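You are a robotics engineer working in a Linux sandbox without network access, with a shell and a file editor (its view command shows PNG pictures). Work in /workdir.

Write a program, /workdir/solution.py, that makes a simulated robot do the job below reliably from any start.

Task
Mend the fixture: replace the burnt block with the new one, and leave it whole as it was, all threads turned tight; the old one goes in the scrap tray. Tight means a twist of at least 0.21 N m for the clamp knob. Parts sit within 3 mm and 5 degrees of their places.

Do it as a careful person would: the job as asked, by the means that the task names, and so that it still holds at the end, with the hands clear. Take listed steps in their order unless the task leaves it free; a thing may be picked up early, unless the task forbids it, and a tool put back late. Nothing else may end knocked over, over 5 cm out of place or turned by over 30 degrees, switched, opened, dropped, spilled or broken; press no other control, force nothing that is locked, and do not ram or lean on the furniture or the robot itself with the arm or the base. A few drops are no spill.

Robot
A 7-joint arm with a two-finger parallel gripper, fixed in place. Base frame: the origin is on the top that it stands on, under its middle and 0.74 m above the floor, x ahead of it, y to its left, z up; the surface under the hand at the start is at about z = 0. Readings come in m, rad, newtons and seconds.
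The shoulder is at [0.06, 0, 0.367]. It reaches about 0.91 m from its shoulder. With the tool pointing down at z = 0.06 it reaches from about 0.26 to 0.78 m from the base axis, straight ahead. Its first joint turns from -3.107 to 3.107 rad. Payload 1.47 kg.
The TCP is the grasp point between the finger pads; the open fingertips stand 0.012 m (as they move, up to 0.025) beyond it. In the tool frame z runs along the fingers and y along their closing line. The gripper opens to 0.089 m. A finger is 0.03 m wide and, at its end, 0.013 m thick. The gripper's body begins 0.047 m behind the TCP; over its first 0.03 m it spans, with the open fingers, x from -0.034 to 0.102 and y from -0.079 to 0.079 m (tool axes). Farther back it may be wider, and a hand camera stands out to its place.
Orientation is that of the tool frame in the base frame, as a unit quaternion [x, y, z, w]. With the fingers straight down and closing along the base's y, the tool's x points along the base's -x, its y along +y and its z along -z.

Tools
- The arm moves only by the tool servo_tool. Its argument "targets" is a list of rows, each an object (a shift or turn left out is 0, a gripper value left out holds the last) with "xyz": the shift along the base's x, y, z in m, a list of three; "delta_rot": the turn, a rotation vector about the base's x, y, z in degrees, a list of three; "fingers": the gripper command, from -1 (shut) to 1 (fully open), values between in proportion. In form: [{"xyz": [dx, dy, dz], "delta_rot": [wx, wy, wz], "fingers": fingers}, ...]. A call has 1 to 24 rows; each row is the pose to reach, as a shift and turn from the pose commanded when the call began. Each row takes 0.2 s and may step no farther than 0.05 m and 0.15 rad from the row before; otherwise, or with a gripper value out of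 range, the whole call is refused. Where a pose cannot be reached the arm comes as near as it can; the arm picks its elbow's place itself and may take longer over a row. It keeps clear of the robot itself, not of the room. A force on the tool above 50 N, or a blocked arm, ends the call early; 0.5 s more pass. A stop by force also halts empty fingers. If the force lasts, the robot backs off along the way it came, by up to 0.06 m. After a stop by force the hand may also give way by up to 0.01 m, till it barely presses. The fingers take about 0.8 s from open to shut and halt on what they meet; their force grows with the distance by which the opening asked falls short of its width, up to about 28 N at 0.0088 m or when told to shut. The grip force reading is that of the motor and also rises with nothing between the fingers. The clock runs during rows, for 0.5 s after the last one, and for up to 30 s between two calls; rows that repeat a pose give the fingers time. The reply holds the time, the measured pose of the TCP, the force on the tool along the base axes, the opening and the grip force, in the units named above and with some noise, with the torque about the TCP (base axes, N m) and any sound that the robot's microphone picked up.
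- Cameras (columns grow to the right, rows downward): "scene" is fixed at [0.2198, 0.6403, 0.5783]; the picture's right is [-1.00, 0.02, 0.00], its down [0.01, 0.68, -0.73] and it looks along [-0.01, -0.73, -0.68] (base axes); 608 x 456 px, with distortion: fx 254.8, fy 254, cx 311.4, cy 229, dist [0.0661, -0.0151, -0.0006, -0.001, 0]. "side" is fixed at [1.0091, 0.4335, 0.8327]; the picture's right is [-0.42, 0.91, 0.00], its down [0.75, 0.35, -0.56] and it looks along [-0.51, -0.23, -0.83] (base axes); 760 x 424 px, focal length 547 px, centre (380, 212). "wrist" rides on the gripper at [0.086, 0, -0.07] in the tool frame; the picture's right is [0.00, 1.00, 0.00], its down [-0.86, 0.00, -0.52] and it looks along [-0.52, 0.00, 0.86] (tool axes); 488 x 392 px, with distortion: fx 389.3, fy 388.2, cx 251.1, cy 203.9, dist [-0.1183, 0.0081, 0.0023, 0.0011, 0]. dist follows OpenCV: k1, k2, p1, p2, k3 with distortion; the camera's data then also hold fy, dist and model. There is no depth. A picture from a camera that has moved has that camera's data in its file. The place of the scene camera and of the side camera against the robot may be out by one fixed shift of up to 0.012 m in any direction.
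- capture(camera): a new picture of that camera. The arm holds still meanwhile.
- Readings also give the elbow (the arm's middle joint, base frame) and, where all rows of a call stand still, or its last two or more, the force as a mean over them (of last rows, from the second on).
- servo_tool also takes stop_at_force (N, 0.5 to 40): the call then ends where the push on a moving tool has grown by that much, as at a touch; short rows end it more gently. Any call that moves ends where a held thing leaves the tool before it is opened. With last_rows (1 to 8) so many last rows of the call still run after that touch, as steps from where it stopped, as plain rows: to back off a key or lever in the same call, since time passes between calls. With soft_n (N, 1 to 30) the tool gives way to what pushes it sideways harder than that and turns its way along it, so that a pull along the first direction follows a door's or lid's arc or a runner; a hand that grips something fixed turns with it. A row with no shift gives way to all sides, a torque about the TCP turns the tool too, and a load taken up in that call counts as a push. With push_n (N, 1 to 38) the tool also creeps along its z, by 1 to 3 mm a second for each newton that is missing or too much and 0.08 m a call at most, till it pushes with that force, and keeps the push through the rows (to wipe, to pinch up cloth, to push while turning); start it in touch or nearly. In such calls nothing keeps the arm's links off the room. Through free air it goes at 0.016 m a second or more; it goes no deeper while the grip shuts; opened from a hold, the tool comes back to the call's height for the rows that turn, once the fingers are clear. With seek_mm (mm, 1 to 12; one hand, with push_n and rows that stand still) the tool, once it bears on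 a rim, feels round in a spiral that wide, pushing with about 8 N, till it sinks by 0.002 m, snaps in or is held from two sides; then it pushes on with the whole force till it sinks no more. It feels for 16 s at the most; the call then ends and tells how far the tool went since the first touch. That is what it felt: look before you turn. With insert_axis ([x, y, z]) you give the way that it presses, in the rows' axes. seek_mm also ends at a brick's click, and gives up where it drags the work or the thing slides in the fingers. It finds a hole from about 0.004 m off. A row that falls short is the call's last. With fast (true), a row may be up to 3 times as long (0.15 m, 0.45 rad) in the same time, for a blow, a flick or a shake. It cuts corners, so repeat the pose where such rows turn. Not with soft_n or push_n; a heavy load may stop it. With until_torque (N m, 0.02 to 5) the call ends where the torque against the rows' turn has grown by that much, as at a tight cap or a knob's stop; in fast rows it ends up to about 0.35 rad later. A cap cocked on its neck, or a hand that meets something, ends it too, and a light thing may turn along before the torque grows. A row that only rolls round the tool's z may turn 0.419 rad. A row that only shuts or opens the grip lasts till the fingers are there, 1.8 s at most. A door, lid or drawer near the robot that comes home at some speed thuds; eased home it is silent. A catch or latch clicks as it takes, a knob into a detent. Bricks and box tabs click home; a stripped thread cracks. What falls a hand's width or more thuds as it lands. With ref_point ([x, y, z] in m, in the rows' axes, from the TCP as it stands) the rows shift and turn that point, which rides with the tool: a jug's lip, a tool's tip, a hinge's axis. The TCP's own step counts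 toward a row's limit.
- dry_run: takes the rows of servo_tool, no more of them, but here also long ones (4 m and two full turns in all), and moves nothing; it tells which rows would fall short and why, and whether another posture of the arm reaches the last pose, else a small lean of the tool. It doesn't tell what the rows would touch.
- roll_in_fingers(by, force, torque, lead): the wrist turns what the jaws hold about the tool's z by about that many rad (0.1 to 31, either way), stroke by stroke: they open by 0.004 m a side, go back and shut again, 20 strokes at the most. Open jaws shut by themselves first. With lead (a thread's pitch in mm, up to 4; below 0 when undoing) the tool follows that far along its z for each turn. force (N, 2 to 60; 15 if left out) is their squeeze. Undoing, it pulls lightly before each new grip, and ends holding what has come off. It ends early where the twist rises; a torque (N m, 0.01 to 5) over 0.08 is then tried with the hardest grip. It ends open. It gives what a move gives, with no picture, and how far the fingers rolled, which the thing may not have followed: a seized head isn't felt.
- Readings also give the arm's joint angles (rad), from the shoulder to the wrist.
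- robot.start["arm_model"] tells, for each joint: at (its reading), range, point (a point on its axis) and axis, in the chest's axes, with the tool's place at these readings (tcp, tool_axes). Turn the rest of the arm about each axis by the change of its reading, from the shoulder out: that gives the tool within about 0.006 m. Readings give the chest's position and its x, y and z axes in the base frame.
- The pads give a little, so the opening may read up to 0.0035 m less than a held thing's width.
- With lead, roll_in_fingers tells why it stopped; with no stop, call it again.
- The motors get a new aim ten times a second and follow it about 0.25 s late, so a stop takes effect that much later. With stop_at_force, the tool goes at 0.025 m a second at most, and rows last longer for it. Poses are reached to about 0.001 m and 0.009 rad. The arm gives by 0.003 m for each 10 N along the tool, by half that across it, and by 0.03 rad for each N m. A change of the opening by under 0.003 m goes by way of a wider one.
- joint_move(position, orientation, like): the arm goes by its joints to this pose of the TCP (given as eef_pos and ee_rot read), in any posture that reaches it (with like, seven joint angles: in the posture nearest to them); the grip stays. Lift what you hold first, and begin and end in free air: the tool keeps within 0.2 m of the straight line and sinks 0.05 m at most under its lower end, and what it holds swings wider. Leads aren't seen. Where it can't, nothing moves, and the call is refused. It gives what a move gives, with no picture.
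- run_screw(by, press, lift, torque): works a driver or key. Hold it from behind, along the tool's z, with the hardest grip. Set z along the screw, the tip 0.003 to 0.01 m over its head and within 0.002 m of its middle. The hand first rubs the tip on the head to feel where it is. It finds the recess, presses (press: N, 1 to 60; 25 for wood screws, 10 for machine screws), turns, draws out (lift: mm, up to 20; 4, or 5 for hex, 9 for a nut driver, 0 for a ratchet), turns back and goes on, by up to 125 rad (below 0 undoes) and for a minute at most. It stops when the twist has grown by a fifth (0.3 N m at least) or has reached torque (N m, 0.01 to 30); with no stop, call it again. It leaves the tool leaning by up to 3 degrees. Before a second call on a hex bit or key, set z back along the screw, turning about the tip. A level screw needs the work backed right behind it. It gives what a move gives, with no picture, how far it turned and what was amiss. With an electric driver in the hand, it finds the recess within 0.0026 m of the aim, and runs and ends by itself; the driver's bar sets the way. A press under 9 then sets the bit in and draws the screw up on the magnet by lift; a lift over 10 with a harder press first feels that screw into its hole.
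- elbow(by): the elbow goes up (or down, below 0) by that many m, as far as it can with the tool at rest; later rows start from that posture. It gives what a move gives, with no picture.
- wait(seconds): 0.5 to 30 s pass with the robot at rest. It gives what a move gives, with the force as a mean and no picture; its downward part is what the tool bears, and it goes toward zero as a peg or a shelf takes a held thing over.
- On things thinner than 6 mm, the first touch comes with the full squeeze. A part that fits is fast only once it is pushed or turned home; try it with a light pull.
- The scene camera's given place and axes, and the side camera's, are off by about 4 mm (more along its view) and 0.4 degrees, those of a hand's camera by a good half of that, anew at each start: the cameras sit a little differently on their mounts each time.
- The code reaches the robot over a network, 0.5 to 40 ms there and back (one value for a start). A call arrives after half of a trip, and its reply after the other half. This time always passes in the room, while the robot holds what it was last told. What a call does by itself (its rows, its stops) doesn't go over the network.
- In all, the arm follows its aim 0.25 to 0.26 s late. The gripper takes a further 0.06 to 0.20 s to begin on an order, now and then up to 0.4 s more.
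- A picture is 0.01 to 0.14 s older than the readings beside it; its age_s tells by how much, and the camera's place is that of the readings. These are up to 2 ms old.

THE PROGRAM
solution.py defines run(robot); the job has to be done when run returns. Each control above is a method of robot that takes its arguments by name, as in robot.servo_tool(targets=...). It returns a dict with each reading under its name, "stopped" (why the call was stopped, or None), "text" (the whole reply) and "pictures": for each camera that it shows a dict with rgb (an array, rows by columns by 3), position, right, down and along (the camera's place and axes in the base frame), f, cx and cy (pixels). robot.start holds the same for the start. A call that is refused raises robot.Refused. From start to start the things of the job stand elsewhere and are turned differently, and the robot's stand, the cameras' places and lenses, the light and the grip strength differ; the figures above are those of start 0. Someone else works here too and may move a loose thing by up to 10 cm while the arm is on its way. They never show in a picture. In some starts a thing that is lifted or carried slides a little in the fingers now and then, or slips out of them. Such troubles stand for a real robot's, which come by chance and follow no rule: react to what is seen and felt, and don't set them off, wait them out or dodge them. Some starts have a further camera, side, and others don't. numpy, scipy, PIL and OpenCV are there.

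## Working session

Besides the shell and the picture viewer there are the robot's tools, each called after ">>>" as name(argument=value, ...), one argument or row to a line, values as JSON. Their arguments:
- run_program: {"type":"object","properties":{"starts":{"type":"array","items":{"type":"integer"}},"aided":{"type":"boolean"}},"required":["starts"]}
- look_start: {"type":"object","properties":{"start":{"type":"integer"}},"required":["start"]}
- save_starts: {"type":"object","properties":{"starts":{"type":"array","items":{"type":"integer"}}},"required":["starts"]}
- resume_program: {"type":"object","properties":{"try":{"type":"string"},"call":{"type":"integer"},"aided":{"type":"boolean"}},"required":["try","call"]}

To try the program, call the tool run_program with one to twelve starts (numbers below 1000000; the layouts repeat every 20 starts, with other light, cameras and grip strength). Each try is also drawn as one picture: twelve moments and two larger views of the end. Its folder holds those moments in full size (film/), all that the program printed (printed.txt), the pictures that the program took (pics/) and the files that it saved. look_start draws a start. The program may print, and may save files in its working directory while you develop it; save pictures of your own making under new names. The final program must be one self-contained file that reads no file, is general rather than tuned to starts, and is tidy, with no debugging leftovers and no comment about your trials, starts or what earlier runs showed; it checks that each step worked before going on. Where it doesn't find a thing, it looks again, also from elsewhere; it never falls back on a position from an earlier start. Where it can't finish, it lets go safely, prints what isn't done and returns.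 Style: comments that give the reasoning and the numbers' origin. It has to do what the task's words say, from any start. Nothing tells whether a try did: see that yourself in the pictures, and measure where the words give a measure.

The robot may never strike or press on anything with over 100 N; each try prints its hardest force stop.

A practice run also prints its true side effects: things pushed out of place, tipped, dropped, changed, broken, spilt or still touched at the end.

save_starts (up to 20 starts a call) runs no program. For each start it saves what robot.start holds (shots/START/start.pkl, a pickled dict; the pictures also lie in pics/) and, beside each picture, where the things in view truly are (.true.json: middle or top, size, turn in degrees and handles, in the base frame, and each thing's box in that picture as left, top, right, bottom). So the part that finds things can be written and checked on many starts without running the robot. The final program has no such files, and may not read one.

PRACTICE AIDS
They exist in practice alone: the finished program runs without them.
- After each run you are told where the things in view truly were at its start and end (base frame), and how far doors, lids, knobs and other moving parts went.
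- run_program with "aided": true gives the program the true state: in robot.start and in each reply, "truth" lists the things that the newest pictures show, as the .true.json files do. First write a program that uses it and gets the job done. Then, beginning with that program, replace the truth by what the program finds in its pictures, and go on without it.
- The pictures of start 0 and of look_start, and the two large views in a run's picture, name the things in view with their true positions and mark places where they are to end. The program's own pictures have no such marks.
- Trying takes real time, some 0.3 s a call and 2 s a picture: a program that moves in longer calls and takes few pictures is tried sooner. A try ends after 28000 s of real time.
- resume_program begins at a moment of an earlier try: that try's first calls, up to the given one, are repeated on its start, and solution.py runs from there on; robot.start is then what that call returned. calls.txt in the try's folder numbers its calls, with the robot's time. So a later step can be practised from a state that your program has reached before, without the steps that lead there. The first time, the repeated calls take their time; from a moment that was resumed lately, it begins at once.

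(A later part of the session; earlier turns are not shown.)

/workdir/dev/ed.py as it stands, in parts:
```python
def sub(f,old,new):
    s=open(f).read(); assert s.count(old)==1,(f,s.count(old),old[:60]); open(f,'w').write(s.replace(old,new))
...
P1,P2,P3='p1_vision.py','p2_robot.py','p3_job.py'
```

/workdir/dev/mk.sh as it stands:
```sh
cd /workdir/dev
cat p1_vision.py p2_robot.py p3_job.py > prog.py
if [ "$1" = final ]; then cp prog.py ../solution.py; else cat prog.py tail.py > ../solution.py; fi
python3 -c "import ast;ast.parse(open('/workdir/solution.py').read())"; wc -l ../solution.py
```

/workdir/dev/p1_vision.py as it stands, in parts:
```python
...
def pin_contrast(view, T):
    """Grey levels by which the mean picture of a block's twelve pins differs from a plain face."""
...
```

```bash
cd /workdir/dev; cat p2_robot.py
```

```text
# ---------------------------------------------------------------- the arm's build

class Trouble(Exception):
    """A step went wrong in a way that a new look and a new try may mend."""


class Stuck(Exception):
    """The job can't go on."""


# From the robot's data sheet and arm model.
SHOULDER = np.array([0.06, 0.0, 0.367])
UPPER_ARM, FOREARM = 0.2975, 0.3595
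WRIST_BACK, WRIST_ASIDE = 0.247, 0.076      # the wrist's centre, from the TCP
REACH = 0.635           # shoulder to wrist; the stretched arm has 0.649
NEAREST = 0.21          # the TCP from the shoulder's axis
TWIST = 2.65            # the last joint ends at 3.05 rad
FULL_OPENING = 0.089
HIGH = 0.37             # TCP height at which the fingertips are 8 cm over the leaflet, the tallest thing
# The robot's own column and the overhanging plate of its stand, the latter as the side camera shows it.
STAND = [box(320, 355, 0, 100, y=42), box(150, 150, 0, 450, x=60)]
# The hand as balls (x, y, z, radius; mm, tool frame): body, camera, side box, wrist.
HAND = np.array([(0, 0, -85, 46), (0, 48, -72, 32), (0, -48, -72, 32), (45, 0, -80, 36), (78, 0, -85, 34),
                 (92, 0, -58, 16), (-35, 0, -95, 35), (0, 0, -140, 52), (0, 0, -195, 55), (0, 0, -247, 60)]) * MM


def bearing(point):
    return np.arctan2(point[1], point[0] - SHOULDER[0])


def radius(point):
    return norm(point[:2] - SHOULDER[:2])


def outward(point):
    return unit((point - SHOULDER) * (1, 1, 0))


def wrist_centre(T):
    along, out = T[:3, 2], outward(T[:3, 3])
    return T[:3, 3] - WRIST_BACK * along - WRIST_ASIDE * unit(out - along * (out @ along))


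def elbow_above(wrist):
    """Where the elbow is when it is as high as it can be."""
    span = min(norm(wrist - SHOULDER), UPPER_ARM + FOREARM)
    way = unit(wrist - SHOULDER)
    ahead = (UPPER_ARM ** 2 - FOREARM ** 2 + span ** 2) / (2 * span)
    return SHOULDER + ahead * way + np.sqrt(max(UPPER_ARM ** 2 - ahead ** 2, 0)) * unit(UP - way * way[2])


def stretch(T):
    return norm(wrist_centre(T) - SHOULDER)


def pulled_in(T):
    """T, moved toward the shoulder's axis as far as the arm needs to reach it."""
    while stretch(T) > REACH and radius(T[:3, 3]) > 2 * NEAREST:
        T = pose(-2 * MM * outward(T[:3, 3])) @ T
    return T


def lean_and_twist(T):
    """The tool's lean (a rotation vector, in axes that turn with the arm) and the last joint's angle."""
    local = (pose(turn=(0, 0, -bearing(T[:3, 3]))) @ T)[:3, :3]
    lean = unit(np.cross(-UP, local[:, 2])) * np.arccos(np.clip(-local[2, 2], -1, 1))
    return lean, wrapped(-heading(pose(turn=-lean)[:3, :3] @ local))


def tool_pose(point, twist, lean=(0, 0, 0)):
    """The inverse of lean_and_twist."""
    return level(*point[:2], bearing(point), point[2]) @ pose(turn=lean) @ pointing_down((0, 0, 0), np.pi - twist)


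def backed_off(T, by):
    return T @ pose((0, 0, -by))


def straight(A, B, stride=0.03):
    """Poses from A to B (without A), close enough together to be rows of one move."""
    turn = turn_between(A, B)
    count = int(max(norm(B[:3, 3] - A[:3, 3]) / stride, norm(turn) / 0.12)) + 1
    return [nudged(A, np.r_[B[:3, 3] - A[:3, 3], turn] * (k + 1) / count) for k in range(count)]


def arc(A, B, twist, height, bulge):
    """Poses from A to B: up to the height, round the shoulder's axis, and down.
    The twist runs on from the last joint's reading, so that it never meets its end."""
    def polar(T):
        return np.r_[bearing(T[:3, 3]), radius(T[:3, 3]), np.r_[lean_and_twist(T)]]

    start, end = polar(A), polar(B)
    start[-1] = twist + wrapped(start[-1] - twist)
    count = int(max(norm(B[:2, 3] - A[:2, 3]) / 0.02, abs(end[-1] - start[-1]) / 0.2, 2))
    corners = [A]
    for share in np.linspace(0, 1, count + 1):
        angle, far, *lean, twist = start + share * (end - start)
        far = max(far + bulge * np.sin(np.pi * share), NEAREST)
        point = np.array([SHOULDER[0] + far * np.cos(angle), far * np.sin(angle), height])
        corners.append(pulled_in(tool_pose(point, twist, lean)))
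    corners.append(B)
    return [T for a, b in zip(corners, corners[1:]) for T in straight(a, b)]


def finger_points(opening):
    tip, half = fingertip(opening), opening / 2
    pad = grid((-15 * MM, 0, 15 * MM), (half, half + 13 * MM), (tip, tip - 14 * MM))
    links = grid((-16 * MM, 16 * MM), (half + 30 * MM,), (tip - 30 * MM, tip - 50 * MM))
    return np.vstack([pad, links, pad * (1, -1, 1), links * (1, -1, 1)])


class Arm:
    """The robot's controls, in terms of tool poses."""

    def __init__(self, robot):
        self.robot = robot
        self.note(robot.start)
        self.mount = inv(self.tool) @ camera_pose(robot.start['pictures']['wrist'])
        self.correction = np.eye(4)         # the true hand camera, in the frame of the stated one
        self.grip = None                    # the held thing's pose in the tool frame

    def note(self, reply):
        self.reply = reply
        self.tool = pose(reply['eef_pos'], Rotation.from_quat(reply['ee_rot']).as_rotvec())
        self.opening = reply['width']
        self.twist = reply['joint angles'][-1]
        return reply['stopped']

    def do(self, control, **arguments):
        """Call a control; returns why it stopped, or None."""
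        try:
            return self.note(getattr(self.robot, control)(**arguments))
        except self.robot.Refused as refusal:
            raise Trouble(f'{control} was refused: {refusal}')

    def view(self, picture):
        return View(picture, self.mount, self.correction, self.opening)

    def picture(self, camera):
        return self.robot.capture(camera=camera)['pictures'][camera]

    def follow(self, path, **options):
        """Run the poses as rows. They count from the measured pose, which makes up for any sag."""
        start = self.tool
        for first in range(0, len(path), 24):
            leg = path[first:first + 24]
            rows = [{'xyz': (T[:3, 3] - start[:3, 3]).tolist(), 'delta_rot': (turn_between(start, T) / DEG).tolist()}
                    for T in leg]
            stopped = self.do('servo_tool', targets=rows, **options)
            if stopped:
                return stopped
            start = leg[-1]
        return None

    def feel_to(self, goal, force):
        """A slow straight move that ends at a touch; says whether it did."""
        return bool(self.follow(straight(self.tool, goal, 5 * MM), stop_at_force=force))

    def settle(self, goal, about=(0, 0, 0), force=6):
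        """Bring a point of the tool frame to within 0.45 mm: a single move misses by up to 1 mm."""
        for _ in range(7):
            miss = apply(goal, about) - apply(self.tool, about)
            if norm(miss[:2]) < 0.45 * MM and abs(miss[2]) < 0.8 * MM and norm(turn_between(self.tool, goal)) < 0.6 * DEG:
                break
            if self.feel_to(goal, force):
                break

    def set_opening(self, opening):
        self.do('servo_tool', targets=[{'fingers': float(np.clip(2 * opening / FULL_OPENING - 1, -1, 1))}])

    def raise_elbow(self):
        """Clearances are reckoned with the elbow up; swung aside, it could meet the leaflet or a wall."""
        for _ in range(3):
            lack = elbow_above(wrist_centre(self.tool))[2] - self.reply['elbow'][2]
            if lack < 0.02:
                break
            self.do('elbow', by=float(lack))

    def unwind(self):
        """With the upper arm plumb, joints 1 and 3 can be wound against each other till joint 1 has
        no travel left. Unwinding them there moves nothing else."""
        joints = self.reply['joint angles']
        like = [bearing(self.tool[:3, 3]), 0, 0, *joints[3:]]
        self.do('joint_move', position=self.reply['eef_pos'], orientation=self.reply['ee_rot'], like=like)


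# ---------------------------------------------------------------- the bench

class Thing:
    def __init__(self, name, shape, T=None):
        self.name, self.shape, self.pose = name, shape, T


PLAY = 10 * MM          # between each open finger and the thing
MAP_CELL = 5 * MM


class Bench:
    """What stands where, and how the hand gets about among it."""

    def __init__(self, robot):
        self.arm = Arm(robot)
        self.cameras = [name for name in robot.start['pictures'] if name != 'wrist']
        self.overviews = [View(robot.start['pictures'][name]) for name in self.cameras]
        self.overviews.append(self.arm.view(robot.start['pictures']['wrist']))
        self.outline = bench_outline(self.overviews)
        self.frame = None                   # the pose of the fixture's base
        self.leaflet = Thing('leaflet', LEAFLET)
        self.tray = Thing('scrap tray', TRAY)
        self.knob = Thing('knob', KNOB)
        self.plate = Thing('guide plate', PLATE)
        self.burnt = Thing('burnt block', BURNT)
        self.sound = Thing('sound block', BLOCK)
        self.new = Thing('new block', BLOCK)
        self.parts = [self.knob, self.plate, self.burnt, self.sound, self.new]
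        self.held = None
        self.free = np.zeros(bench_cells(MAP_CELL).shape[:2], bool)     # where bare mat was seen
        self.failed = []                    # tool poses that led to trouble

    # -- room

    def solids(self, things):
        """(solid, pose) of the fixture's base and of those things that lie at a known place."""
        placed = [(solid, thing.pose) for thing in things if thing.pose is not None and thing is not self.held
                  for solid in thing.shape.solids]
        return placed + [(solid, self.frame) for solid in FRAME if self.frame is not None]

    def clearance(self, poses, opening=None, ignore=()):
        """Over these tool poses: the least gap at the fingers and the load, and that at the hand and forearm."""
        fine = finger_points(self.arm.opening if opening is None else opening)
        if self.held:
            fine = np.vstack([fine, apply(self.arm.grip, self.held.shape.points)])
        centres = []
        for T in poses:
            wrist = wrist_centre(T)
            centres.append(np.vstack([apply(T, fine), apply(T, HAND[:, :3]), np.linspace(wrist, elbow_above(wrist), 5)[:3]]))
        centres = np.array(centres)
        distance = centres[..., 2]
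        things = [thing for thing in self.parts + [self.tray, self.leaflet] if thing not in ignore]
        for solid, T in self.solids(things):
            distance = np.minimum(distance, solid.distance(apply(inv(T), centres)))
        for solid in STAND:
            distance[:, :-3] = np.minimum(distance[:, :-3], solid.distance(centres[:, :-3]))
        return distance[:, :len(fine)].min(), (distance[:, len(fine):] - np.r_[HAND[:, 3], [0.065] * 3]).min()

    def effort(self, T, opening=None, gap=0.8 * MM, ignore=()):
        """What speaks against a tool pose; infinite where it can't be taken."""
        lean, twist = lean_and_twist(T)
        if stretch(T) > REACH or radius(T[:3, 3]) < NEAREST or abs(twist) > TWIST:
            return np.inf
        fine, room = self.clearance([T], opening, ignore)
        if fine < gap or room < 0:
            return np.inf
        tried = sum(norm(T[:3, 3] - F[:3, 3]) < 15 * MM and norm(turn_between(T, F)) < 12 * DEG for F in self.failed)
        overhang = (self.outline.distance(apply(T, HAND[:, :3])) + HAND[:, 3]).max()
        return (0.1 * abs(twist - self.arm.twist) + max(abs(twist) - 2, 0) + norm(lean)
                + max(1 - room / (30 * MM), 0) + max(overhang / 0.1, 0) + tried)

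    def travel(self, goal):
        """Go there by the lowest clear way: what slips from low down stays upright and near."""
        arm = self.arm
        ends = min(*self.clearance([arm.tool, goal]), 15 * MM) - 1.5 * MM
        lowest = max(arm.tool[2, 3], goal[2, 3])
        heights = [lowest + by for by in (0, 0.02, 0.04, 0.07, 0.12, 0.2) if lowest + by < HIGH] + [max(HIGH, lowest)]
        ways = sorted(itertools.product(heights, (0, -0.06, 0.06, -0.14, 0.14)), key=lambda way: way[0] + abs(way[1]) / 2)
        paths = (arc(arm.tool, goal, arm.twist, *way) for way in ways)
        if norm(goal[:3, 3] - arm.tool[:3, 3]) < 0.12 and norm(turn_between(arm.tool, goal)) < 15 * DEG:
            paths = itertools.chain([straight(arm.tool, goal)], paths)
        path = next((path for path in paths if min(self.clearance(path)) >= ends), None)
        stopped = arm.follow(path + [goal]) if path else 'no way there is clear'    # the last row lets it come to rest
        self.check_load()
        if stopped or norm(arm.tool[:3, 3] - goal[:3, 3]) > 6 * MM or norm(turn_between(arm.tool, goal)) > 3 * DEG:
            self.failed.append(goal)
            raise Trouble(f'the hand did not get to {goal[:3, 3].round(3)}: {stopped or "it fell short"}')
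        arm.raise_elbow()

    def rise(self):
        """Straight up to where nothing is in the way."""
        self.arm.follow(straight(self.arm.tool, pulled_in(raised(self.arm.tool, max(HIGH - self.arm.tool[2, 3], 0)))))
        self.check_load()

    def check_load(self):
        """Notice an empty hand, and note that the thing is to be sought below it."""
        if self.held and self.arm.opening < 8 * MM or self.held and self.arm.reply['grasp_force'] < 2:
            self.lose()

    def lose(self):
        thing, self.held = self.held, None
        T = self.arm.tool @ self.arm.grip
        thing.pose = thing.shape.resting(level(0, 0, heading(T)), T[:2, 3])
        raise Trouble(f'the {thing.name} has slipped out of the fingers')

    # -- looking

    def look(self, at=None):
        """A picture of the hand camera; whatever else is known to be there may hide edges of the thing looked at."""
        view = self.arm.view(self.arm.picture('wrist'))
        if self.held and self.held is not at:
            view.cover(self.held.shape.solids, view.tool @ self.arm.grip)
        if not self.held:
            self.free |= bench_map([view], 'mat', 0, MAP_CELL)
            self.free &= ~bench_map([view], 'orange', 0.01, MAP_CELL) & ~bench_map([view], 'red', 0.01, MAP_CELL)
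        if at and at is not self.held:
            view.screens += self.solids([part for part in self.parts if part is not at])
        return view

    def viewpoint(self, point, distance):
        """Go where the point lies on the tool's axis: the camera sees all of that axis."""
        options = [backed_off(tool_pose(point, twist, (0, -lean * DEG, 0)), distance + farther)
                   for lean in (0, 12, 25, 40) for farther in (0, 0.05, 0.15)
                   for twist in [self.arm.twist, *np.arange(-150, 151, 30) * DEG]]
        efforts = [self.effort(T, gap=15 * MM) + 5 * norm(T[:3, 3] - point) for T in options]
        if min(efforts) == np.inf:
            raise Trouble(f'there is no room to look at {point.round(3)}')
        self.travel(options[np.argmin(efforts)])

    def lookalikes(self, thing, view):
        """The pixels of other things that have this one's colour."""
        others = {'orange': [self.burnt, self.sound, self.new], 'black': [self.burnt], 'white': [self.leaflet]}
        mask = np.zeros_like(view.open)
        for other in others.get(thing.shape.colours[0][0], []):
            if other is not thing and other is not self.held and other.pose is not None:
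                mask |= view.silhouette(other.shape.solids, other.pose, grow=2)
        return mask

    def recognise(self, thing, view, guess):
        """The likeness and pose of the best match in the picture, starting from the guess."""
        shape = thing.shape

        def fitted(T):
            T = fit_at_rest(shape, [view], T)
            taken = any(other.pose is not None and norm(other.pose[:3, 3] - T[:3, 3]) < 8 * MM
                        for other in self.parts if other is not thing and other.shape.solids is shape.solids)
            score = 0 if taken or shape.lowest(T) < -6 * MM else likeness(shape, [view], T)
            if shape is BLOCK and tilt(T) < 45 * DEG and pin_contrast(view, T) < 6:    # its underside has the same outline
                score *= 0.7
            return score, T

        def plausible(match):
            """An underside has few edges and fits easily; things mostly stand upright, and on something."""
            score, T = match
            return score + 0.2 * (tilt(T) < 30 * DEG) + 0.1 * (np.abs(np.array(shape.floors) * MM - shape.lowest(T)).min() < MM)

        matches = [fitted(guess)]
        if matches[0][0] < SURE:
            for blob, point in blobs(view, shape, self.lookalikes(thing, view)):
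                covers = [fit_blob(shape, view, blob, point, rest, any_height=True) for rest in shape.rests]
                matches += [fitted(T) for overlap, T in covers if overlap > 0.5]
        return max(matches, key=plausible)

    def over_bench(self, far):
        """The point high over the bench, that far from the shoulder's axis, that is farthest from its edges."""
        points = [apply(level(SHOULDER[0], 0, angle), (far, 0, HIGH)) for angle in np.arange(-110, 111, 5) * DEG]
        return min(points, key=self.outline.distance)

    def sweep(self):
        """Look over the whole bench from high up; yields the new views from each place."""
        self.rise()
        for far in (0.45, 0.28, 0.62):
            yield self.ring_of_views(self.over_bench(far), HIGH) + [View(self.arm.picture(name)) for name in self.cameras]

    def guesses(self, thing):
        """Where to seek a thing: where it was, then round there from higher up, then everywhere."""
        def seen_in(views):
            return sightings(thing.shape, views, lambda view: self.lookalikes(thing, view))[:3]

        if thing.pose is not None:
            yield thing.pose
            self.viewpoint(thing.pose[:3, 3], 0.3)
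            yield from seen_in([self.look()])
        for views in self.sweep():
            yield from seen_in(views)

    def locate(self, thing):
        """Find the thing and measure it from close by; returns that view."""
        distance = 0.17 if thing is self.tray else 0.12 if thing is self.plate else 0.10
        if not self.held and self.arm.opening < 0.05:       # shut fingers would hide it
            self.arm.set_opening(0.06)
        for guess in self.guesses(thing):
            for _ in range(3):
                try:
                    self.viewpoint(apply(guess, thing.shape.middle), distance)
                except Trouble:
                    if self.held is None:
                        break
                    raise
                view = self.look(thing)
                score, T = self.recognise(thing, view, guess)
                if score < LIKELY:
                    break
                thing.pose, moved, guess = T, norm(T[:2, 3] - guess[:2, 3]), T
                if moved < 30 * MM:         # else it is at the picture's edge
                    return view
        raise Stuck(f'the {thing.name} is nowhere to be seen')

    def survey(self):
        """Find everything before anything is taken apart."""
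        self.arm.set_opening(FULL_OPENING)
        self.rise()
        self.arm.raise_elbow()
        if abs(self.arm.reply['joint angles'][2]) > 0.8:
            self.travel(tool_pose(self.over_bench(0.41), np.clip(self.arm.twist, -2, 2)))    # the upper arm is plumb there
            self.arm.unwind()
        for views in itertools.chain([self.overviews], self.sweep()):
            score, T = max((find_fixture(view) for view in views), key=lambda match: match[0])
            if score > 0.6 and self.survey_from(T):
                break
        else:
            raise Stuck('the fixture is nowhere to be seen')
        self.calibrate()
        for thing in (self.tray, self.new):
            found = sightings(thing.shape, self.overviews, lambda view: view.silhouette(FIXTURE.solids, self.frame, 6))
            thing.pose = found[0] if found else None
            if thing.pose is None:
                self.locate(thing)

    def ring_of_views(self, centre, height, aside=0.0):
        """Four views, a quarter turn apart. aside (m) shifts them toward the camera's side, and to the
        left and right in turn: without that, a roll of the camera would pass for a turn of the thing."""
        views = []
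        for k, twist in enumerate(np.array([-135, -45, 45, 135]) * DEG * (1 if self.arm.twist < 0 else -1)):
            T = pulled_in(tool_pose(np.r_[centre[:2], height], twist) @ pose((aside, aside * (-1) ** k, 0)))
            while min(self.clearance([T])) < 15 * MM and T[2, 3] < HIGH:
                T = pulled_in(raised(T, 0.02))
            self.travel(T)
            views.append(self.look())
        return views

    def survey_from(self, guess):
        """Look all round from above the supposed fixture; says whether it is the fixture."""
        views = self.ring_of_views(guess[:3, 3], HIGH)
        score, T = max((find_fixture(view) for view in views[:2]), key=lambda match: match[0])
        T = fit_pose(FIXTURE, views, T, LYING_FLAT)
        self.overviews = self.overviews + views
        self.outline = bench_outline(self.overviews)
        if score < 0.6:
            return False
        self.frame = T
        self.plate.pose, self.knob.pose = self.seat(PLATE_SEAT), self.seat(KNOB_SEAT)
        self.leaflet.pose = fit_pose(LEAFLET, views, find_leaflet(self.overviews, T)[1], LYING_FLAT)
        return True

    def seat(self, height, x=0):
        return self.frame @ pose((x * MM, 0, height * MM))

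    def calibrate(self):
        """Fit the fixture and the camera's true mount together: the mount's error turns with the hand."""
        views = self.ring_of_views(self.frame[:3, 3], 0.17, 0.035)
        for view in views:
            view.screens += [(solid, self.knob.pose) for solid in KNOB.solids]

        def model(x):
            self.arm.correction = pose(x[6:9], x[9:])
            for view in views:
                view.pose = view.given @ self.arm.correction
            return nudged(self.frame, x)

        self.frame = fit_edges(FIXTURE, views, model, LYING_FLAT + (3 * MM,) * 3 + (0.5 * DEG,) * 3, (12, 9, 6, 4, 3, 2, 2))
        if agreement(FIXTURE, views, self.frame) < 0.5:
            raise Trouble('the fixture could not be measured')
        self.plate.pose, self.knob.pose = self.seat(PLATE_SEAT), self.seat(KNOB_SEAT)
        orange = {x: self.orange_in_window(views, x) for x in (-POCKET_X, POCKET_X)}
        self.pocket = min(orange, key=orange.get)
        if orange[self.pocket] > 0.3 or orange[-self.pocket] < 0.5:
            raise Trouble('it is not plain which block is burnt')
        self.burnt.pose, self.sound.pose = self.seat(POCKET_FLOOR, self.pocket), self.seat(POCKET_FLOOR, -self.pocket)

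    def orange_in_window(self, views, x):
        points = apply(self.seat(POCKET_FLOOR + 20, x), grid(np.linspace(-9, 9, 5), (-3, 0, 3), (0,)) * MM)
        seen, orange = np.hstack([np.array(view.sample('orange', points)) & view.shows(points) for view in views])
        return orange.sum() / max(seen.sum(), 1)


SURE, LIKELY = 0.75, 0.5     # likeness: a clean match has 0.85 or more, a wrong one seldom 0.4
```

```bash
cd /workdir/dev; cat p3_job.py; cat tail.py; cat ed.py; cat pp.sh; cat tl.py
```

```text
# ---------------------------------------------------------------- handling

# The hand's lean about its closing line (above 0 the camera goes up) at which it clears the bench.
LEAN_RANGE = (-35 * DEG, 56 * DEG)


def proper_grip(shape, yaw=0.0):
    """The tool, in the thing's frame: square over its middle, closing across its width."""
    return pointing_down((0, 0, shape.tips + fingertip(shape.size[1])), yaw)


def setting_down(grip):
    """The tool's orientation that sets a held thing down upright, or else as near to that as
    a quarter turn allows; and how many quarter turns it will then lack."""
    pitch = np.arctan2(grip[0, 2], -grip[2, 2])
    options = [(abs(quarters), abs(lean), lean) for quarters in (-2, -1, 0, 1, 2)
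               for lean in [pitch + quarters * np.pi / 2] if abs(lean - np.clip(lean, *LEAN_RANGE)) < 3 * DEG]
    quarters, _, lean = min(options)
    return pointing_down((0, 0, 0), 0) @ pose(turn=(0, lean, 0)), quarters


def makeshift_grips(shape, T):
    """Grips (tool pose, width, cost) for a thing that lies toppled, askew or out of straight reach."""
    if shape.is_round:
        across = np.arctan2(T[2, 1], T[2, 0]) + np.pi / 2
        lines = [(apply(level(0, 0, across + k * 30 * DEG), (1, 0, 0)), shape.size[1]) for k in range(12)]
    else:
        lines = [(sign * np.eye(3)[k], shape.size[k]) for k in (0, 1) for sign in (1, -1) if shape.size[k] < 0.06]
    shifts = np.insert(grid(*[np.arange(-24, 25, 1.5) * MM] * 2), 1, 0, axis=1)
    for (line, width), lean in itertools.product(lines, (0, 8, -8, 15, -15, 25, -25, 35, -35, 45, 55)):
        y = T[:3, :3] @ line
        if abs(y[2]) > np.sin(28 * DEG):
            continue
        z = unit(y * y[2] - UP)
        tool = np.eye(4)
        tool[:3] = np.c_[np.cross(y, z), y, z, apply(T, shape.handle.mean(0))]
        tool = backed_off(tool @ pose(turn=(0, lean * DEG, 0)), fingertip(width))
        grip = inv(tool) @ T
        later, quarters = setting_down(grip)
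        # Shift the pads to cover most of the handle, yet stay off the bench both now and when setting down.
        tips = np.vstack([finger_points(width), finger_points(width + 2 * PLAY)])
        above = np.minimum(*[apply(R, tips)[:, 2].min() + shifts @ R[2, :3] - shape.lowest(R @ grip) for R in (tool, later)])
        handle = apply(grip, shape.handle)[None] - shifts[:, None]
        covered = ((np.abs(handle[..., 0]) < 15 * MM) & (np.abs(handle[..., 2] - fingertip(width) + 14 * MM) < 14 * MM)).mean(1)
        for margin in (2 * MM, 7 * MM):
            merit = (covered - 10 * np.abs(shifts[:, 0])) * (above > margin)
            if merit.max() > 0.15:
                yield tool @ pose(shifts[merit.argmax()]), width, 3 + 3 * quarters - 2 * merit.max()


class Hands(Bench):
    """Picking things up and putting them down."""

    def seatings(self, seats, grip):
        """Tool poses that would hold a thing in one of its seats."""
        return [seat @ inv(grip) for seat in seats]

    def choose_grip(self, thing, seats):
        """The best grip as (tool pose, width): the proper one if it can be had, and can then reach a seat."""
        shape, T = thing.shape, thing.pose
        options = []
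        if tilt(T) < 20 * DEG:
            for yaw in np.arange(0, 360, 30 if shape.is_round else 180) * DEG:
                grip = proper_grip(shape, yaw)
                awkward = min((abs(lean_and_twist(seat @ grip)[1]) > TWIST) * 2 + k / 2 for k, seat in enumerate(seats))
                options.append((T @ grip, shape.size[1], awkward))

        def effort(option):
            tool, width, cost = option
            return cost + max(self.effort(backed_off(tool, by), width + 2 * PLAY) for by in (0, 0.03))

        best = min(options, key=effort, default=None)
        if best is None or effort(best) > 2.5:
            best = min(options + list(makeshift_grips(shape, T)), key=effort, default=None)
        if best is None or effort(best) == np.inf:
            raise Trouble(f'the fingers have no room at the {thing.name}')
        return best[:2]

    def pick(self, thing, view, seats):
        """Grip the thing that the view has just shown, and lift it clear."""
        arm, shape = self.arm, thing.shape
        tool, width = self.choose_grip(thing, seats)
        depth = apply(inv(tool) @ thing.pose, shape.corners)[:, 2].min()
        arm.set_opening(width + 2 * PLAY)
        self.travel(backed_off(tool, fingertip(arm.opening) - depth + 12 * MM))
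        # A last look from just above: it gives a second line of sight, and someone may have moved the thing.
        views = [view, self.look(thing)]
        T = fit_at_rest(shape, views, thing.pose)
        if likeness(shape, views, T) < LIKELY:
            raise Trouble(f'the {thing.name} is no longer as it was')
        if shape.is_round:      # the fit can't tell its turn about its own axis
            T = T @ level(0, 0, -heading(inv(thing.pose) @ T))
        tool, thing.pose = T @ inv(thing.pose) @ tool, T
        self.close_on(thing, tool, width)
        self.lift()

    def close_on(self, thing, tool, width):
        arm = self.arm
        above = arm.tool
        if arm.feel_to(tool, 4):        # a fingertip is on something: grip just over that
            arm.feel_to(backed_off(arm.tool, 1 * MM), 10)
        else:
            arm.settle(tool)
        if norm(arm.tool[:3, 3] - tool[:3, 3]) < 8 * MM:
            arm.set_opening(0)
            if abs(arm.opening - width) < 3.5 * MM:
                self.held, arm.grip = thing, inv(arm.tool) @ thing.pose
                arm.grip[1, 3] -= apply(arm.grip, thing.shape.middle)[1]      # the fingers centre it
                return
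            arm.set_opening(width + 2 * PLAY)
        self.failed.append(tool)
        arm.feel_to(above, 15)
        raise Trouble(f'the fingers did not get hold of the {thing.name}')

    def lift(self):
        """Straight up, gently in case it is caught, till the load is well clear of everything."""
        arm = self.arm
        by = next((by for by in np.arange(15, 90, 2) * MM if self.clearance([raised(arm.tool, by)])[0] > 12 * MM), 0.09)
        goal = pulled_in(raised(arm.tool, by))
        stopped = arm.feel_to(goal, 15)
        if stopped and arm.opening > 8 * MM:
            arm.do('wait', seconds=0.8)
        self.check_load()
        if stopped and goal[2, 3] - arm.tool[2, 3] > 5 * MM:
            thing = self.held
            self.let_go()
            raise Trouble(f'the {thing.name} is caught')

    def measure_grip(self):
        """See how the load sits in the fingers. The pads leave it free only to slide between them."""
        shape, arm = self.held.shape, self.arm
        view = self.look(self.held)

        def fitted(slide, spread):
            start = nudged(arm.grip, np.array(slide), (0, 0, shape.tips + 3 * MM))
            T = fit_edges(shape, [view], lambda x: view.tool @ nudged(start, x, shape.middle), spread)
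            return likeness(shape, [view], T), inv(view.tool) @ T

        best = fitted(np.zeros(6), (1.5 * MM, 0.7 * MM, 1.5 * MM, 1 * DEG, 3 * DEG, 1.5 * DEG))
        if best[0] < SURE:
            loose = (8 * MM, 0.7 * MM, 8 * MM, 1.5 * DEG, 15 * DEG, 1.5 * DEG)
            slid = max((fitted((x * MM, 0, z * MM, 0, pitch * DEG, 0), loose)
                        for x, z, pitch in grid((-6, 0, 6), (0, 6), (-20, 0, 20))), key=lambda match: match[0])
            best = slid if slid[0] > best[0] + 0.08 else best
        if best[0] >= LIKELY:
            arm.grip = best[1]
        return best[0] >= LIKELY

    def let_go(self):
        """Open the fingers and draw them off the thing."""
        arm, thing = self.arm, self.held
        thing.pose, self.held = arm.tool @ arm.grip, None
        depth = apply(arm.grip, thing.shape.corners)[:, 2].min()
        arm.set_opening(arm.opening + 2 * PLAY)
        arm.feel_to(pulled_in(backed_off(arm.tool, fingertip(arm.opening) - depth + 20 * MM)), 15)

    def is_free(self, points):
        cells = ((points[:, :2] - BENCH_CORNER) / MAP_CELL).round().astype(int)
        return self.free[tuple(np.clip(cells, 0, np.array(self.free.shape) - 1).T)].all()

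    def set_down(self, spots, floor=0.0, ignore=()):
        """Lower the load at the best of these (xy, cost) till it rests, and let go."""
        arm, shape = self.arm, self.held.shape

        def tool_at(xy, yaw):
            T = level(0, 0, yaw) @ setting_down(arm.grip)[0] @ arm.grip
            return raised(shape.resting(T, xy), floor) @ inv(arm.grip)

        def effort(option):
            tool = tool_at(*option[:2])
            return option[2] + self.effort(raised(tool, 3 * MM), min(arm.opening + 2 * PLAY, FULL_OPENING), 0, ignore)

        best = min(spots, key=effort, default=None)
        if best is None or effort(best) == np.inf:
            raise Trouble(f'there is no room to set the {self.held.name} down')
        self.travel(pulled_in(raised(tool_at(*best[:2]), 20 * MM + (TRAY.size[2] if floor else 0))))
        above = arm.tool
        sure = self.measure_grip()
        tool = tool_at(*best[:2])
        arm.feel_to(raised(tool, above[2, 3] - tool[2, 3]), 6)
        arm.feel_to(raised(tool, -8 * MM), 4)
        self.check_load()
        if sure and arm.tool[2, 3] - tool[2, 3] > 6 * MM:
            self.failed.append(raised(tool, 3 * MM))
            arm.feel_to(above, 15)
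            raise Trouble(f'something lies where the {self.held.name} was to go')
        self.let_go()

    def park(self):
        """Set the load down on bare mat, near by, in easy reach and with room for the fingers all round."""
        shape, here = self.held.shape, self.arm.tool[:2, 3]
        yaw = heading(self.arm.tool) + np.pi
        spots = []
        for room in (0.055, 0.035):
            patch = grid(*[np.linspace(-half, half, int(half / 0.005)) for half in shape.size[:2] / 2 + room], (0,))
            things = self.solids(self.parts + [self.tray, self.leaflet]) + [(solid, np.eye(4)) for solid in STAND]
            for xy in sorted(here + grid(*[np.arange(-0.4, 0.41, 0.02)] * 2), key=lambda xy: norm(xy - here)):
                if not 0.3 < radius(xy) < 0.62 or not self.is_free(xy[None]):
                    continue
                for turn in np.arange(-180, 180, 30) * DEG:
                    points = apply(level(*xy, yaw + turn), patch)
                    if self.is_free(points) and all(solid.distance(apply(inv(T), points)).min() > 0 for solid, T in things):
                        spots.append((xy, yaw + turn, 4 * norm(xy - here) - 20 * room + 0.2 * abs(turn)))
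                if len(spots) > 100 + 100 * (room < 0.05):
                    break
        self.set_down(spots)

    def scrap(self):
        """Lay the load on the floor of the scrap tray."""
        self.locate(self.tray)
        spots = [(apply(self.tray.pose, offset)[:2], heading(self.tray.pose) + k * np.pi / 2, 20 * norm(offset))
                 for offset in grid((-20, 0, 20), (-10, 0, 10), (0,)) * MM for k in range(4)]
        self.set_down(spots, TRAY_FLOOR * MM, ignore=[self.tray])

    def fit(self, seats, stages):
        """Lower the load into the best of its seats. stages: the heights (mm) of its foot at which it engages."""
        arm, shape = self.arm, self.held.shape
        clear = (stages[0] + 12) * MM - seats[0][2, 3]

        def effort(k):
            if np.arccos(-np.clip(arm.grip[2, 2], -1, 1)) > 12 * DEG:
                return np.inf
            return k / 2 * (not shape.is_round) + self.effort(raised(seats[k] @ inv(arm.grip), clear))

        k = min(range(len(seats)), key=effort)
        if effort(k) == np.inf or abs(arm.opening - shape.size[1]) > 3.5 * MM:
            return self.park()          # to take it again with a better grip
        self.travel(raised(seats[k] @ inv(arm.grip), clear))
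        above = arm.tool
        if not self.measure_grip() or effort(k) == np.inf:
            return self.park()
        seated = seats[k] @ inv(arm.grip)
        tips = apply(seated, finger_points(arm.opening))[:, 2].min() - seats[k][2, 3]
        if tips < shape.tips - 4 * MM:
            return self.park()

        def short():
            self.check_load()
            return arm.tool[2, 3] - seated[2, 3] > 2 * MM

        for stage in stages:
            goal = raised(seated, (stage + 2.5) * MM - seats[k][2, 3])
            if arm.feel_to(goal, 5):
                break
            arm.settle(goal, about=arm.grip[:3, 3])
        arm.feel_to(raised(seated, -3 * MM), 5)
        if short():
            arm.do('servo_tool', targets=[{}] * 2, push_n=8, seek_mm=3)
        if short():
            arm.feel_to(above, 15)
            self.check_load()
            raise Trouble(f'the {self.held.name} did not go in')
        self.let_go()


# ---------------------------------------------------------------- the job

TIGHT = 0.21            # N m, as the task asks
TIGHTEN_TO = 0.36       # a mean of eight readings is good to 0.04 N m, so this leaves a safe margin


class Job(Hands):

    def persist(self, step, tries=12):
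        """Repeat a step till it says that it is done."""
        for _ in range(tries):
            try:
                if step():
                    return
            except Trouble as trouble:
                print(f'{trouble}; trying again')
        raise Stuck('it kept going wrong')

    def bring(self, thing, is_there, put, seats=(np.eye(4),)):
        """Move a thing till a fresh look shows it where it belongs."""
        def step():
            if not self.held:
                view = self.locate(thing)
                if is_there(thing.pose):
                    return True
                if thing is self.knob and self.on_thread(thing.pose):
                    self.unscrew()
                else:
                    self.pick(thing, view, seats)
            if self.held:
                put()
            return False

        self.persist(step, 16)

    def is_aside(self, thing):
        outline = apply(inv(self.frame) @ thing.pose, thing.shape.points)
        return BASE.distance(outline * (1, 1, 0)).min() > 20 * MM

    def in_tray(self, T):
        offset = apply(inv(self.tray.pose) @ T, BURNT.corners)
        return (np.abs(offset[:, :2]) < TRAY.size[:2] / 2 + 2 * MM).all() and offset[:, 2].min() < 10 * MM

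    @staticmethod
    def sits_at(T, seat):
        """Well within the task's 3 mm and 5 degrees; the blocks and the plate look alike when turned end for end."""
        return (norm(T[:2, 3] - seat[:2, 3]) < 2.5 * MM and abs(T[2, 3] - seat[2, 3]) < 2 * MM
                and tilt(T) < 3 * DEG and abs(wrapped(heading(T) - heading(seat), np.pi)) < 4.5 * DEG)

    def on_thread(self, T):
        return norm(T[:2, 3] - self.frame[:2, 3]) < 3.5 * MM and T[2, 3] < (THREAD_START + 2.5) * MM and tilt(T) < 10 * DEG

    def grip_knob(self, twist=0.0):
        """Put the open fingers round the knob, with the tool's axis on the stud's."""
        arm = self.arm
        tool = tool_pose(np.r_[self.frame[:2, 3], self.knob.pose[2, 3] + proper_grip(KNOB)[2, 3]], twist)
        arm.set_opening(KNOB.size[1] + 2 * PLAY)
        self.travel(raised(tool, 30 * MM))
        if arm.feel_to(tool, 5):
            arm.feel_to(raised(tool, 30 * MM), 15)
            raise Trouble('the fingers met something on their way round the knob')
        arm.settle(tool)

    def leave_knob(self):
        self.arm.set_opening(KNOB.size[1] + 2 * PLAY)
        self.arm.feel_to(raised(self.arm.tool, 35 * MM), 15)

    def unscrew(self):
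        """One spell of undoing, about 2.5 turns; ends holding the knob if it has come off."""
        arm = self.arm
        self.grip_knob()
        start = arm.tool[2, 3]
        stopped = arm.do('roll_in_fingers', by=-31, lead=-PITCH, force=25)
        self.knob.pose = level(*self.frame[:2, 3], 0, min(self.knob.pose[2, 3] + arm.tool[2, 3] - start, STUD_TOP * MM))
        if stopped and abs(arm.opening - KNOB.size[1]) < 3.5 * MM:
            arm.set_opening(0)
            self.held, arm.grip = self.knob, inv(proper_grip(KNOB))
            self.lift()
        else:
            self.leave_knob()

    def tighten(self):
        """One spell of doing the knob up; says whether it is now tight and down on the plate."""
        arm = self.arm
        self.put_knob_on()
        self.grip_knob()
        start = arm.tool[2, 3]
        stopped = arm.do('roll_in_fingers', by=31, lead=PITCH, torque=0.2, force=25)
        self.knob.pose = self.seat(max((self.knob.pose[2, 3] + arm.tool[2, 3] - start) / MM, KNOB_SEAT))
        self.leave_knob()
        if not stopped:
            return False
        self.locate(self.knob)
        if self.knob.pose[2, 3] > (KNOB_SEAT + 2.5) * MM:
            self.bring(self.knob, lambda T: self.is_aside(self.knob), self.park)
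            raise Trouble('the knob jammed before it was down')
        return self.turn_home()

    def turn_home(self):
        """The roll's own stop acts on single readings, which chatter by 0.1 N m: go on by their mean."""
        arm = self.arm
        self.grip_knob(-1.0)
        idle = []
        for _ in range(8):
            arm.do('wait', seconds=0.5)
            idle.append(arm.reply['wrist_torque'][2])
        arm.set_opening(0)
        readings, turned_by = [0.0] * 8, 0
        while turned_by < 120 and np.mean(readings[-8:]) < TIGHTEN_TO:
            step = 3.0 if np.mean(readings[-3:]) < 0.15 else 1.25       # near the end a degree adds 0.015 N m
            if arm.do('servo_tool', targets=[{'delta_rot': [0, 0, -step]}]):
                break
            turned_by += step
            readings.append(arm.reply['wrist_torque'][2] - np.mean(idle))
        self.torque = np.mean(readings[-8:])
        print('readings', np.round(np.mean(idle), 3), turned_by, np.round(readings[8:], 2).tolist())
        self.leave_knob()
        return self.torque >= TIGHTEN_TO

    def put_knob_on(self):
        seats = [self.seat(THREAD_START) @ level(0, 0, k * 30 * DEG) for k in range(12)]
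        self.bring(self.knob, self.on_thread, lambda: self.fit(seats, [STUD_TOP]), seats)

    def put_in_seat(self, thing, seat, stages):
        seats = [seat, seat @ level(0, 0, np.pi)]
        self.bring(thing, lambda T: self.sits_at(T, seat), lambda: self.fit(seats, stages), seats)

    def steps(self):
        return [
            ('find the fixture, the new block and the tray', lambda: self.persist(lambda: self.survey() or True, 3)),
            ('take the knob off', lambda: self.bring(self.knob, lambda T: self.is_aside(self.knob), self.park)),
            ('take the plate off', lambda: self.bring(self.plate, lambda T: self.is_aside(self.plate), self.park)),
            ('scrap the burnt block', lambda: self.bring(self.burnt, self.in_tray, self.scrap)),
            ('fit the new block', lambda: self.put_in_seat(self.new, self.seat(POCKET_FLOOR, self.pocket), [RIM_TOP])),
            ('put the plate on', lambda: self.put_in_seat(self.plate, self.seat(PLATE_SEAT), [STUD_TOP, POCKET_FLOOR + 20])),
            ('put the knob on and tighten it', lambda: self.persist(self.tighten)),
        ]

    def withdraw(self):
        """Leave nothing in the hand, and the hand clear."""
        try:
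            if self.held:
                self.persist(lambda: not self.held or self.park(), 3)
        except Stuck:
            self.arm.feel_to(raised(self.arm.tool, -self.arm.tool[2, 3]), 4)
            self.let_go()
        self.rise()


def run(robot):
    job = Job(robot)
    steps = job.steps()
    try:
        while steps:
            steps[0][1]()
            print('done:', steps.pop(0)[0])
        print(f'The fixture is mended; the knob took {job.torque:.2f} N m.')
    except Stuck as reason:
        print(f'Stopped, as {reason}. Not done: {", ".join(name for name, _ in steps)}.')
    job.withdraw()


# ---- development logging
import time as _time
_ROBOT = {}
def _fmt(T): return 'None' if T is None else f'{np.round(T[:3,3]*1000,1).tolist()} yaw {heading(T)/DEG:.1f} tilt {tilt(T)/DEG:.1f}'
_NAMES = {'knob': 'clamp knob', 'guide plate': 'guide plate', 'burnt block': 'burnt block', 'new block': 'block', 'sound block': 'block', 'scrap tray': 'scrap tray', 'leaflet': 'fixture leaflet'}
def _err(thing, T):
    c = apply(T, thing.shape.middle)
    L = [t for t in _ROBOT.get('truth', []) if t['name'] == _NAMES[thing.name]]
    if not L: return ''
    t = min(L, key=lambda t: norm(np.array(t['centre']) - c))
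    return f" ERR {np.round((c-t['centre'])*1000,1).tolist()} dyaw {wrapped(heading(T)-t['yaw']*DEG,np.pi)/DEG:.1f} truetilt {t['tilt']}"
def _wrap(cls, name, after=None, before=None):
    f = getattr(cls, name)
    def g(self, *a, **k):
        if before: before(self, *a, **k)
        r = f(self, *a, **k)
        if after: after(self, r, *a, **k)
        return r
    setattr(cls, name, g)
def _picture(self, camera):
    r = self.robot.capture(camera=camera); _ROBOT['n'] = _ROBOT.get('n', 0) + 1
    _ROBOT['truth'] = r.get('truth', []); return r['pictures'][camera]
Arm.picture = _picture
def _do(self, r, control, **k):
    _ROBOT['n'] = _ROBOT.get('n', 0) + 1; p = self.reply
    t = k.get('targets', [])
    if r or control != 'servo_tool' or 'push_n' in k or 'reach' in p['text'] or 'sound' in p['text'] or 'hear' in p['text'] or (len(t) == 1 and 'fingers' in t[0]):
        extra = ' | '.join(l for l in p['text'].split('\n') if not l.startswith(('eef', 'ee_rot', 'joint', 'elbow', 'chest', 'clock', 'stops so')))
        if control != 'wait': print(f"   #{_ROBOT['n']} t={p['clock']} {control}", {a: b for a, b in k.items() if a != 'targets'}, p['eef_pos'], f'j7 {self.twist:.2f}', extra[:330])
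_wrap(Arm, 'do', _do)
_wrap(Arm, 'settle', lambda s, r, goal, about=(0,0,0), **k: print(f"   #{_ROBOT['n']} settled", np.round((apply(s.tool,about)-apply(goal,about))*1000,1), np.round(turn_between(goal,s.tool)/DEG,1)))
_wrap(Bench, 'recognise', lambda s, r, thing, *a: print(f" #{_ROBOT['n']} recognise {thing.name} {r[0]:.2f} {_fmt(r[1])}{_err(thing, r[1])}"))
_wrap(Bench, 'survey', lambda s, r: print(' survey: frame', _fmt(s.frame), _err(s.plate, s.plate.pose), 'corr', np.round(s.arm.correction[:3,3]*1000,1), np.round(turn_between(np.eye(4), s.arm.correction)/DEG,2), '\n  leaflet', _fmt(s.leaflet.pose), '\n  tray', _fmt(s.tray.pose), '\n  new', _fmt(s.new.pose), 'pocket', s.pocket))
_wrap(Hands, 'measure_grip', lambda s, r: print(f" #{_ROBOT['n']} grip {s.held.name} {r} {np.round(s.arm.grip[:3,3]*1000,1)} pitch {np.arctan2(s.arm.grip[0,2],-s.arm.grip[2,2])/DEG:.1f}{_err(s.held, s.arm.tool @ s.arm.grip)}"))
_wrap(Hands, 'close_on', before=lambda s, thing, tool, width: print(f" #{_ROBOT['n']} close_on {thing.name} {_fmt(thing.pose)}{_err(thing, thing.pose)} lean {np.round(lean_and_twist(tool)[0]/DEG)} twist {lean_and_twist(tool)[1]:.2f} w {width:.3f}"))
_wrap(Hands, 'let_go', before=lambda s: print(f" #{_ROBOT['n']} let_go {s.held.name} {_fmt(s.arm.tool @ s.arm.grip)}"))
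_likeness = likeness
def likeness(shape, views, T):
    r = _likeness(shape, views, T)
    if _ROBOT.get('k', 0) != _ROBOT['n']:
        _ROBOT['k'] = _ROBOT['n']; print(f"      like {r:.2f} edges {agreement(shape, views, T):.2f} colour {min(colour_share(shape, v, T) for v in views):.2f}")
    return r
_run = run
def run(robot):
    t = _time.process_time()
    try: _run(robot)
    finally: print('cpu', round(_time.process_time() - t), 'calls', _ROBOT.get('n'))
def sub(f,old,new):
    s=open(f).read(); assert s.count(old)==1,(f,s.count(old),old[:60]); open(f,'w').write(s.replace(old,new))
def cut(f,a,b,new):
    s=open(f).read(); assert s.count(a)==1,(f,s.count(a),a); i=s.index(a); j=s.index(b,i+1) if b else len(s); open(f,'w').write(s[:i]+new+s[j:])
P1,P2,P3='p1_vision.py','p2_robot.py','p3_job.py'
sed -E 's/force: \[[^]]*\] \| mean force/mf/; s/\| wrist_torque: \[[^]]*\]//' $1 | cut -c1-${2:-260}
from prog import *
import pickle,time,v as _v
from PIL import Image
def tool_of(r):
    T=np.eye(4); T[:3,:3]=Rotation.from_quat(r['ee_rot']).as_matrix(); T[:3,3]=r['eef_pos']; return T
s0=pickle.load(open('../shots/0/start.pkl','rb'))
mount=inv(tool_of(s0))@camera_pose(s0['pictures']['wrist'])
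def W(run,n,w=.089,c=np.eye(4)): return View(_v.load(f'../runs/{run:03d}_start0/pics/{n:03d}_wrist.png'),mount,c,w)
def P(n,w,c): return View(pickle.load(open(f'../runs/005_start0/{n}.pkl','rb'))['pictures']['wrist'],mount,c,w)
def draw(view,items,scale=1.0,crop=None):
    im=cv2.resize(view.rgb,None,fx=scale,fy=scale,interpolation=cv2.INTER_CUBIC)
    for shape,T in items:
        p,_=shape.edges(view,T)
        for u in view.pixels(apply(T,p)): cv2.circle(im,tuple(int(a) for a in np.round((u+.5)*scale-.5)),int(scale>1.2),(255,0,0),-1)
    if crop:
        c=((view.pixels(apply(T,shape.middle))+.5)*scale).astype(int); im=np.array(Image.fromarray(im).crop((c[0]-crop,c[1]-crop,c[0]+crop,c[1]+crop)))
    return im
def sheet(ims,cols,out='/tmp/a.png'):
    h=max(i.shape[0] for i in ims);w=max(i.shape[1] for i in ims); A=np.zeros((h*((len(ims)+cols-1)//cols),w*cols,3),np.uint8)
    for k,i in enumerate(ims): A[k//cols*h:k//cols*h+i.shape[0],k%cols*w:k%cols*w+i.shape[1]]=i
    Image.fromarray(A).save(out)
def fmt(T): return f'{np.round(T[:3,3]*1000,1)} yaw {heading(T)/DEG:.1f} tilt {tilt(T)/DEG:.1f}'
def calib(V,F):
    def model(x):
        for v in V: v.pose=v.given@pose(x[6:9],x[9:])
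        return nudged(F,x)
    T=fit_edges(FIXTURE,V,model,LYING_FLAT+(3*MM,)*3+(.5*DEG,)*3,reaches=(10,7,5,3,2,2))
    return T,inv(V[0].given)@V[0].pose
import re,json,glob,os
def corr_of(run):
    m=re.search(r'corr \[(.*?)\] \[(.*?)\]',open(f'../runs/{run}/printed.txt').read()); f=lambda s:np.array([float(a) for a in s.split()])
    return pose(f(m[1])*MM,f(m[2])*DEG)
def R(run,n,w=.06): return View(_v.load(f'../runs/{run}/pics/{n:03d}_wrist.png'),mount,corr_of(run),w)
def drawm(view,shape,T,scale=3,crop=220):
    im=cv2.resize(view.rgb,None,fx=scale,fy=scale,interpolation=cv2.INTER_CUBIC)
    p,_=shape.edges(view,T); q,uv,_,_=edge_matches(shape,view,T,3)
    good=q[norm(view.pixels(apply(T,q))-uv,axis=1)<1.2] if len(q) else q
    for pts,c in((p,(255,0,0)),(good,(0,255,255))):
        for u in view.pixels(apply(T,pts)): cv2.circle(im,tuple(int(a) for a in np.round((u+.5)*scale-.5)),1,c,-1)
    c=((view.pixels(apply(T,shape.middle))+.5)*scale).astype(int); return np.array(Image.fromarray(im).crop((c[0]-crop,c[1]-crop,c[0]+crop,c[1]+crop)))
def picfile(run,n):
    caps=[int(l.split()[0]) for l in open(f'../runs/{run}/calls.txt') if 'capture' in l]
    fs=[f for f in sorted(glob.glob(f'../runs/{run}/pics/*.png'),key=lambda f:int(os.path.basename(f).split('_')[0])) if not os.path.basename(f).startswith('000')]
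    return fs[caps.index(n)]
def R(run,n,w=.06): return View(_v.load(picfile(run,n)),mount,corr_of(run),w)
```

```bash
cd /workdir/dev; python3 - <<'E'
from ed import *
sub(P2,"pin_contrast(view, T) < 6:","pin_contrast(view, T) < 15:")
E
bash mk.sh
```

```text
1554 ../solution.py
```

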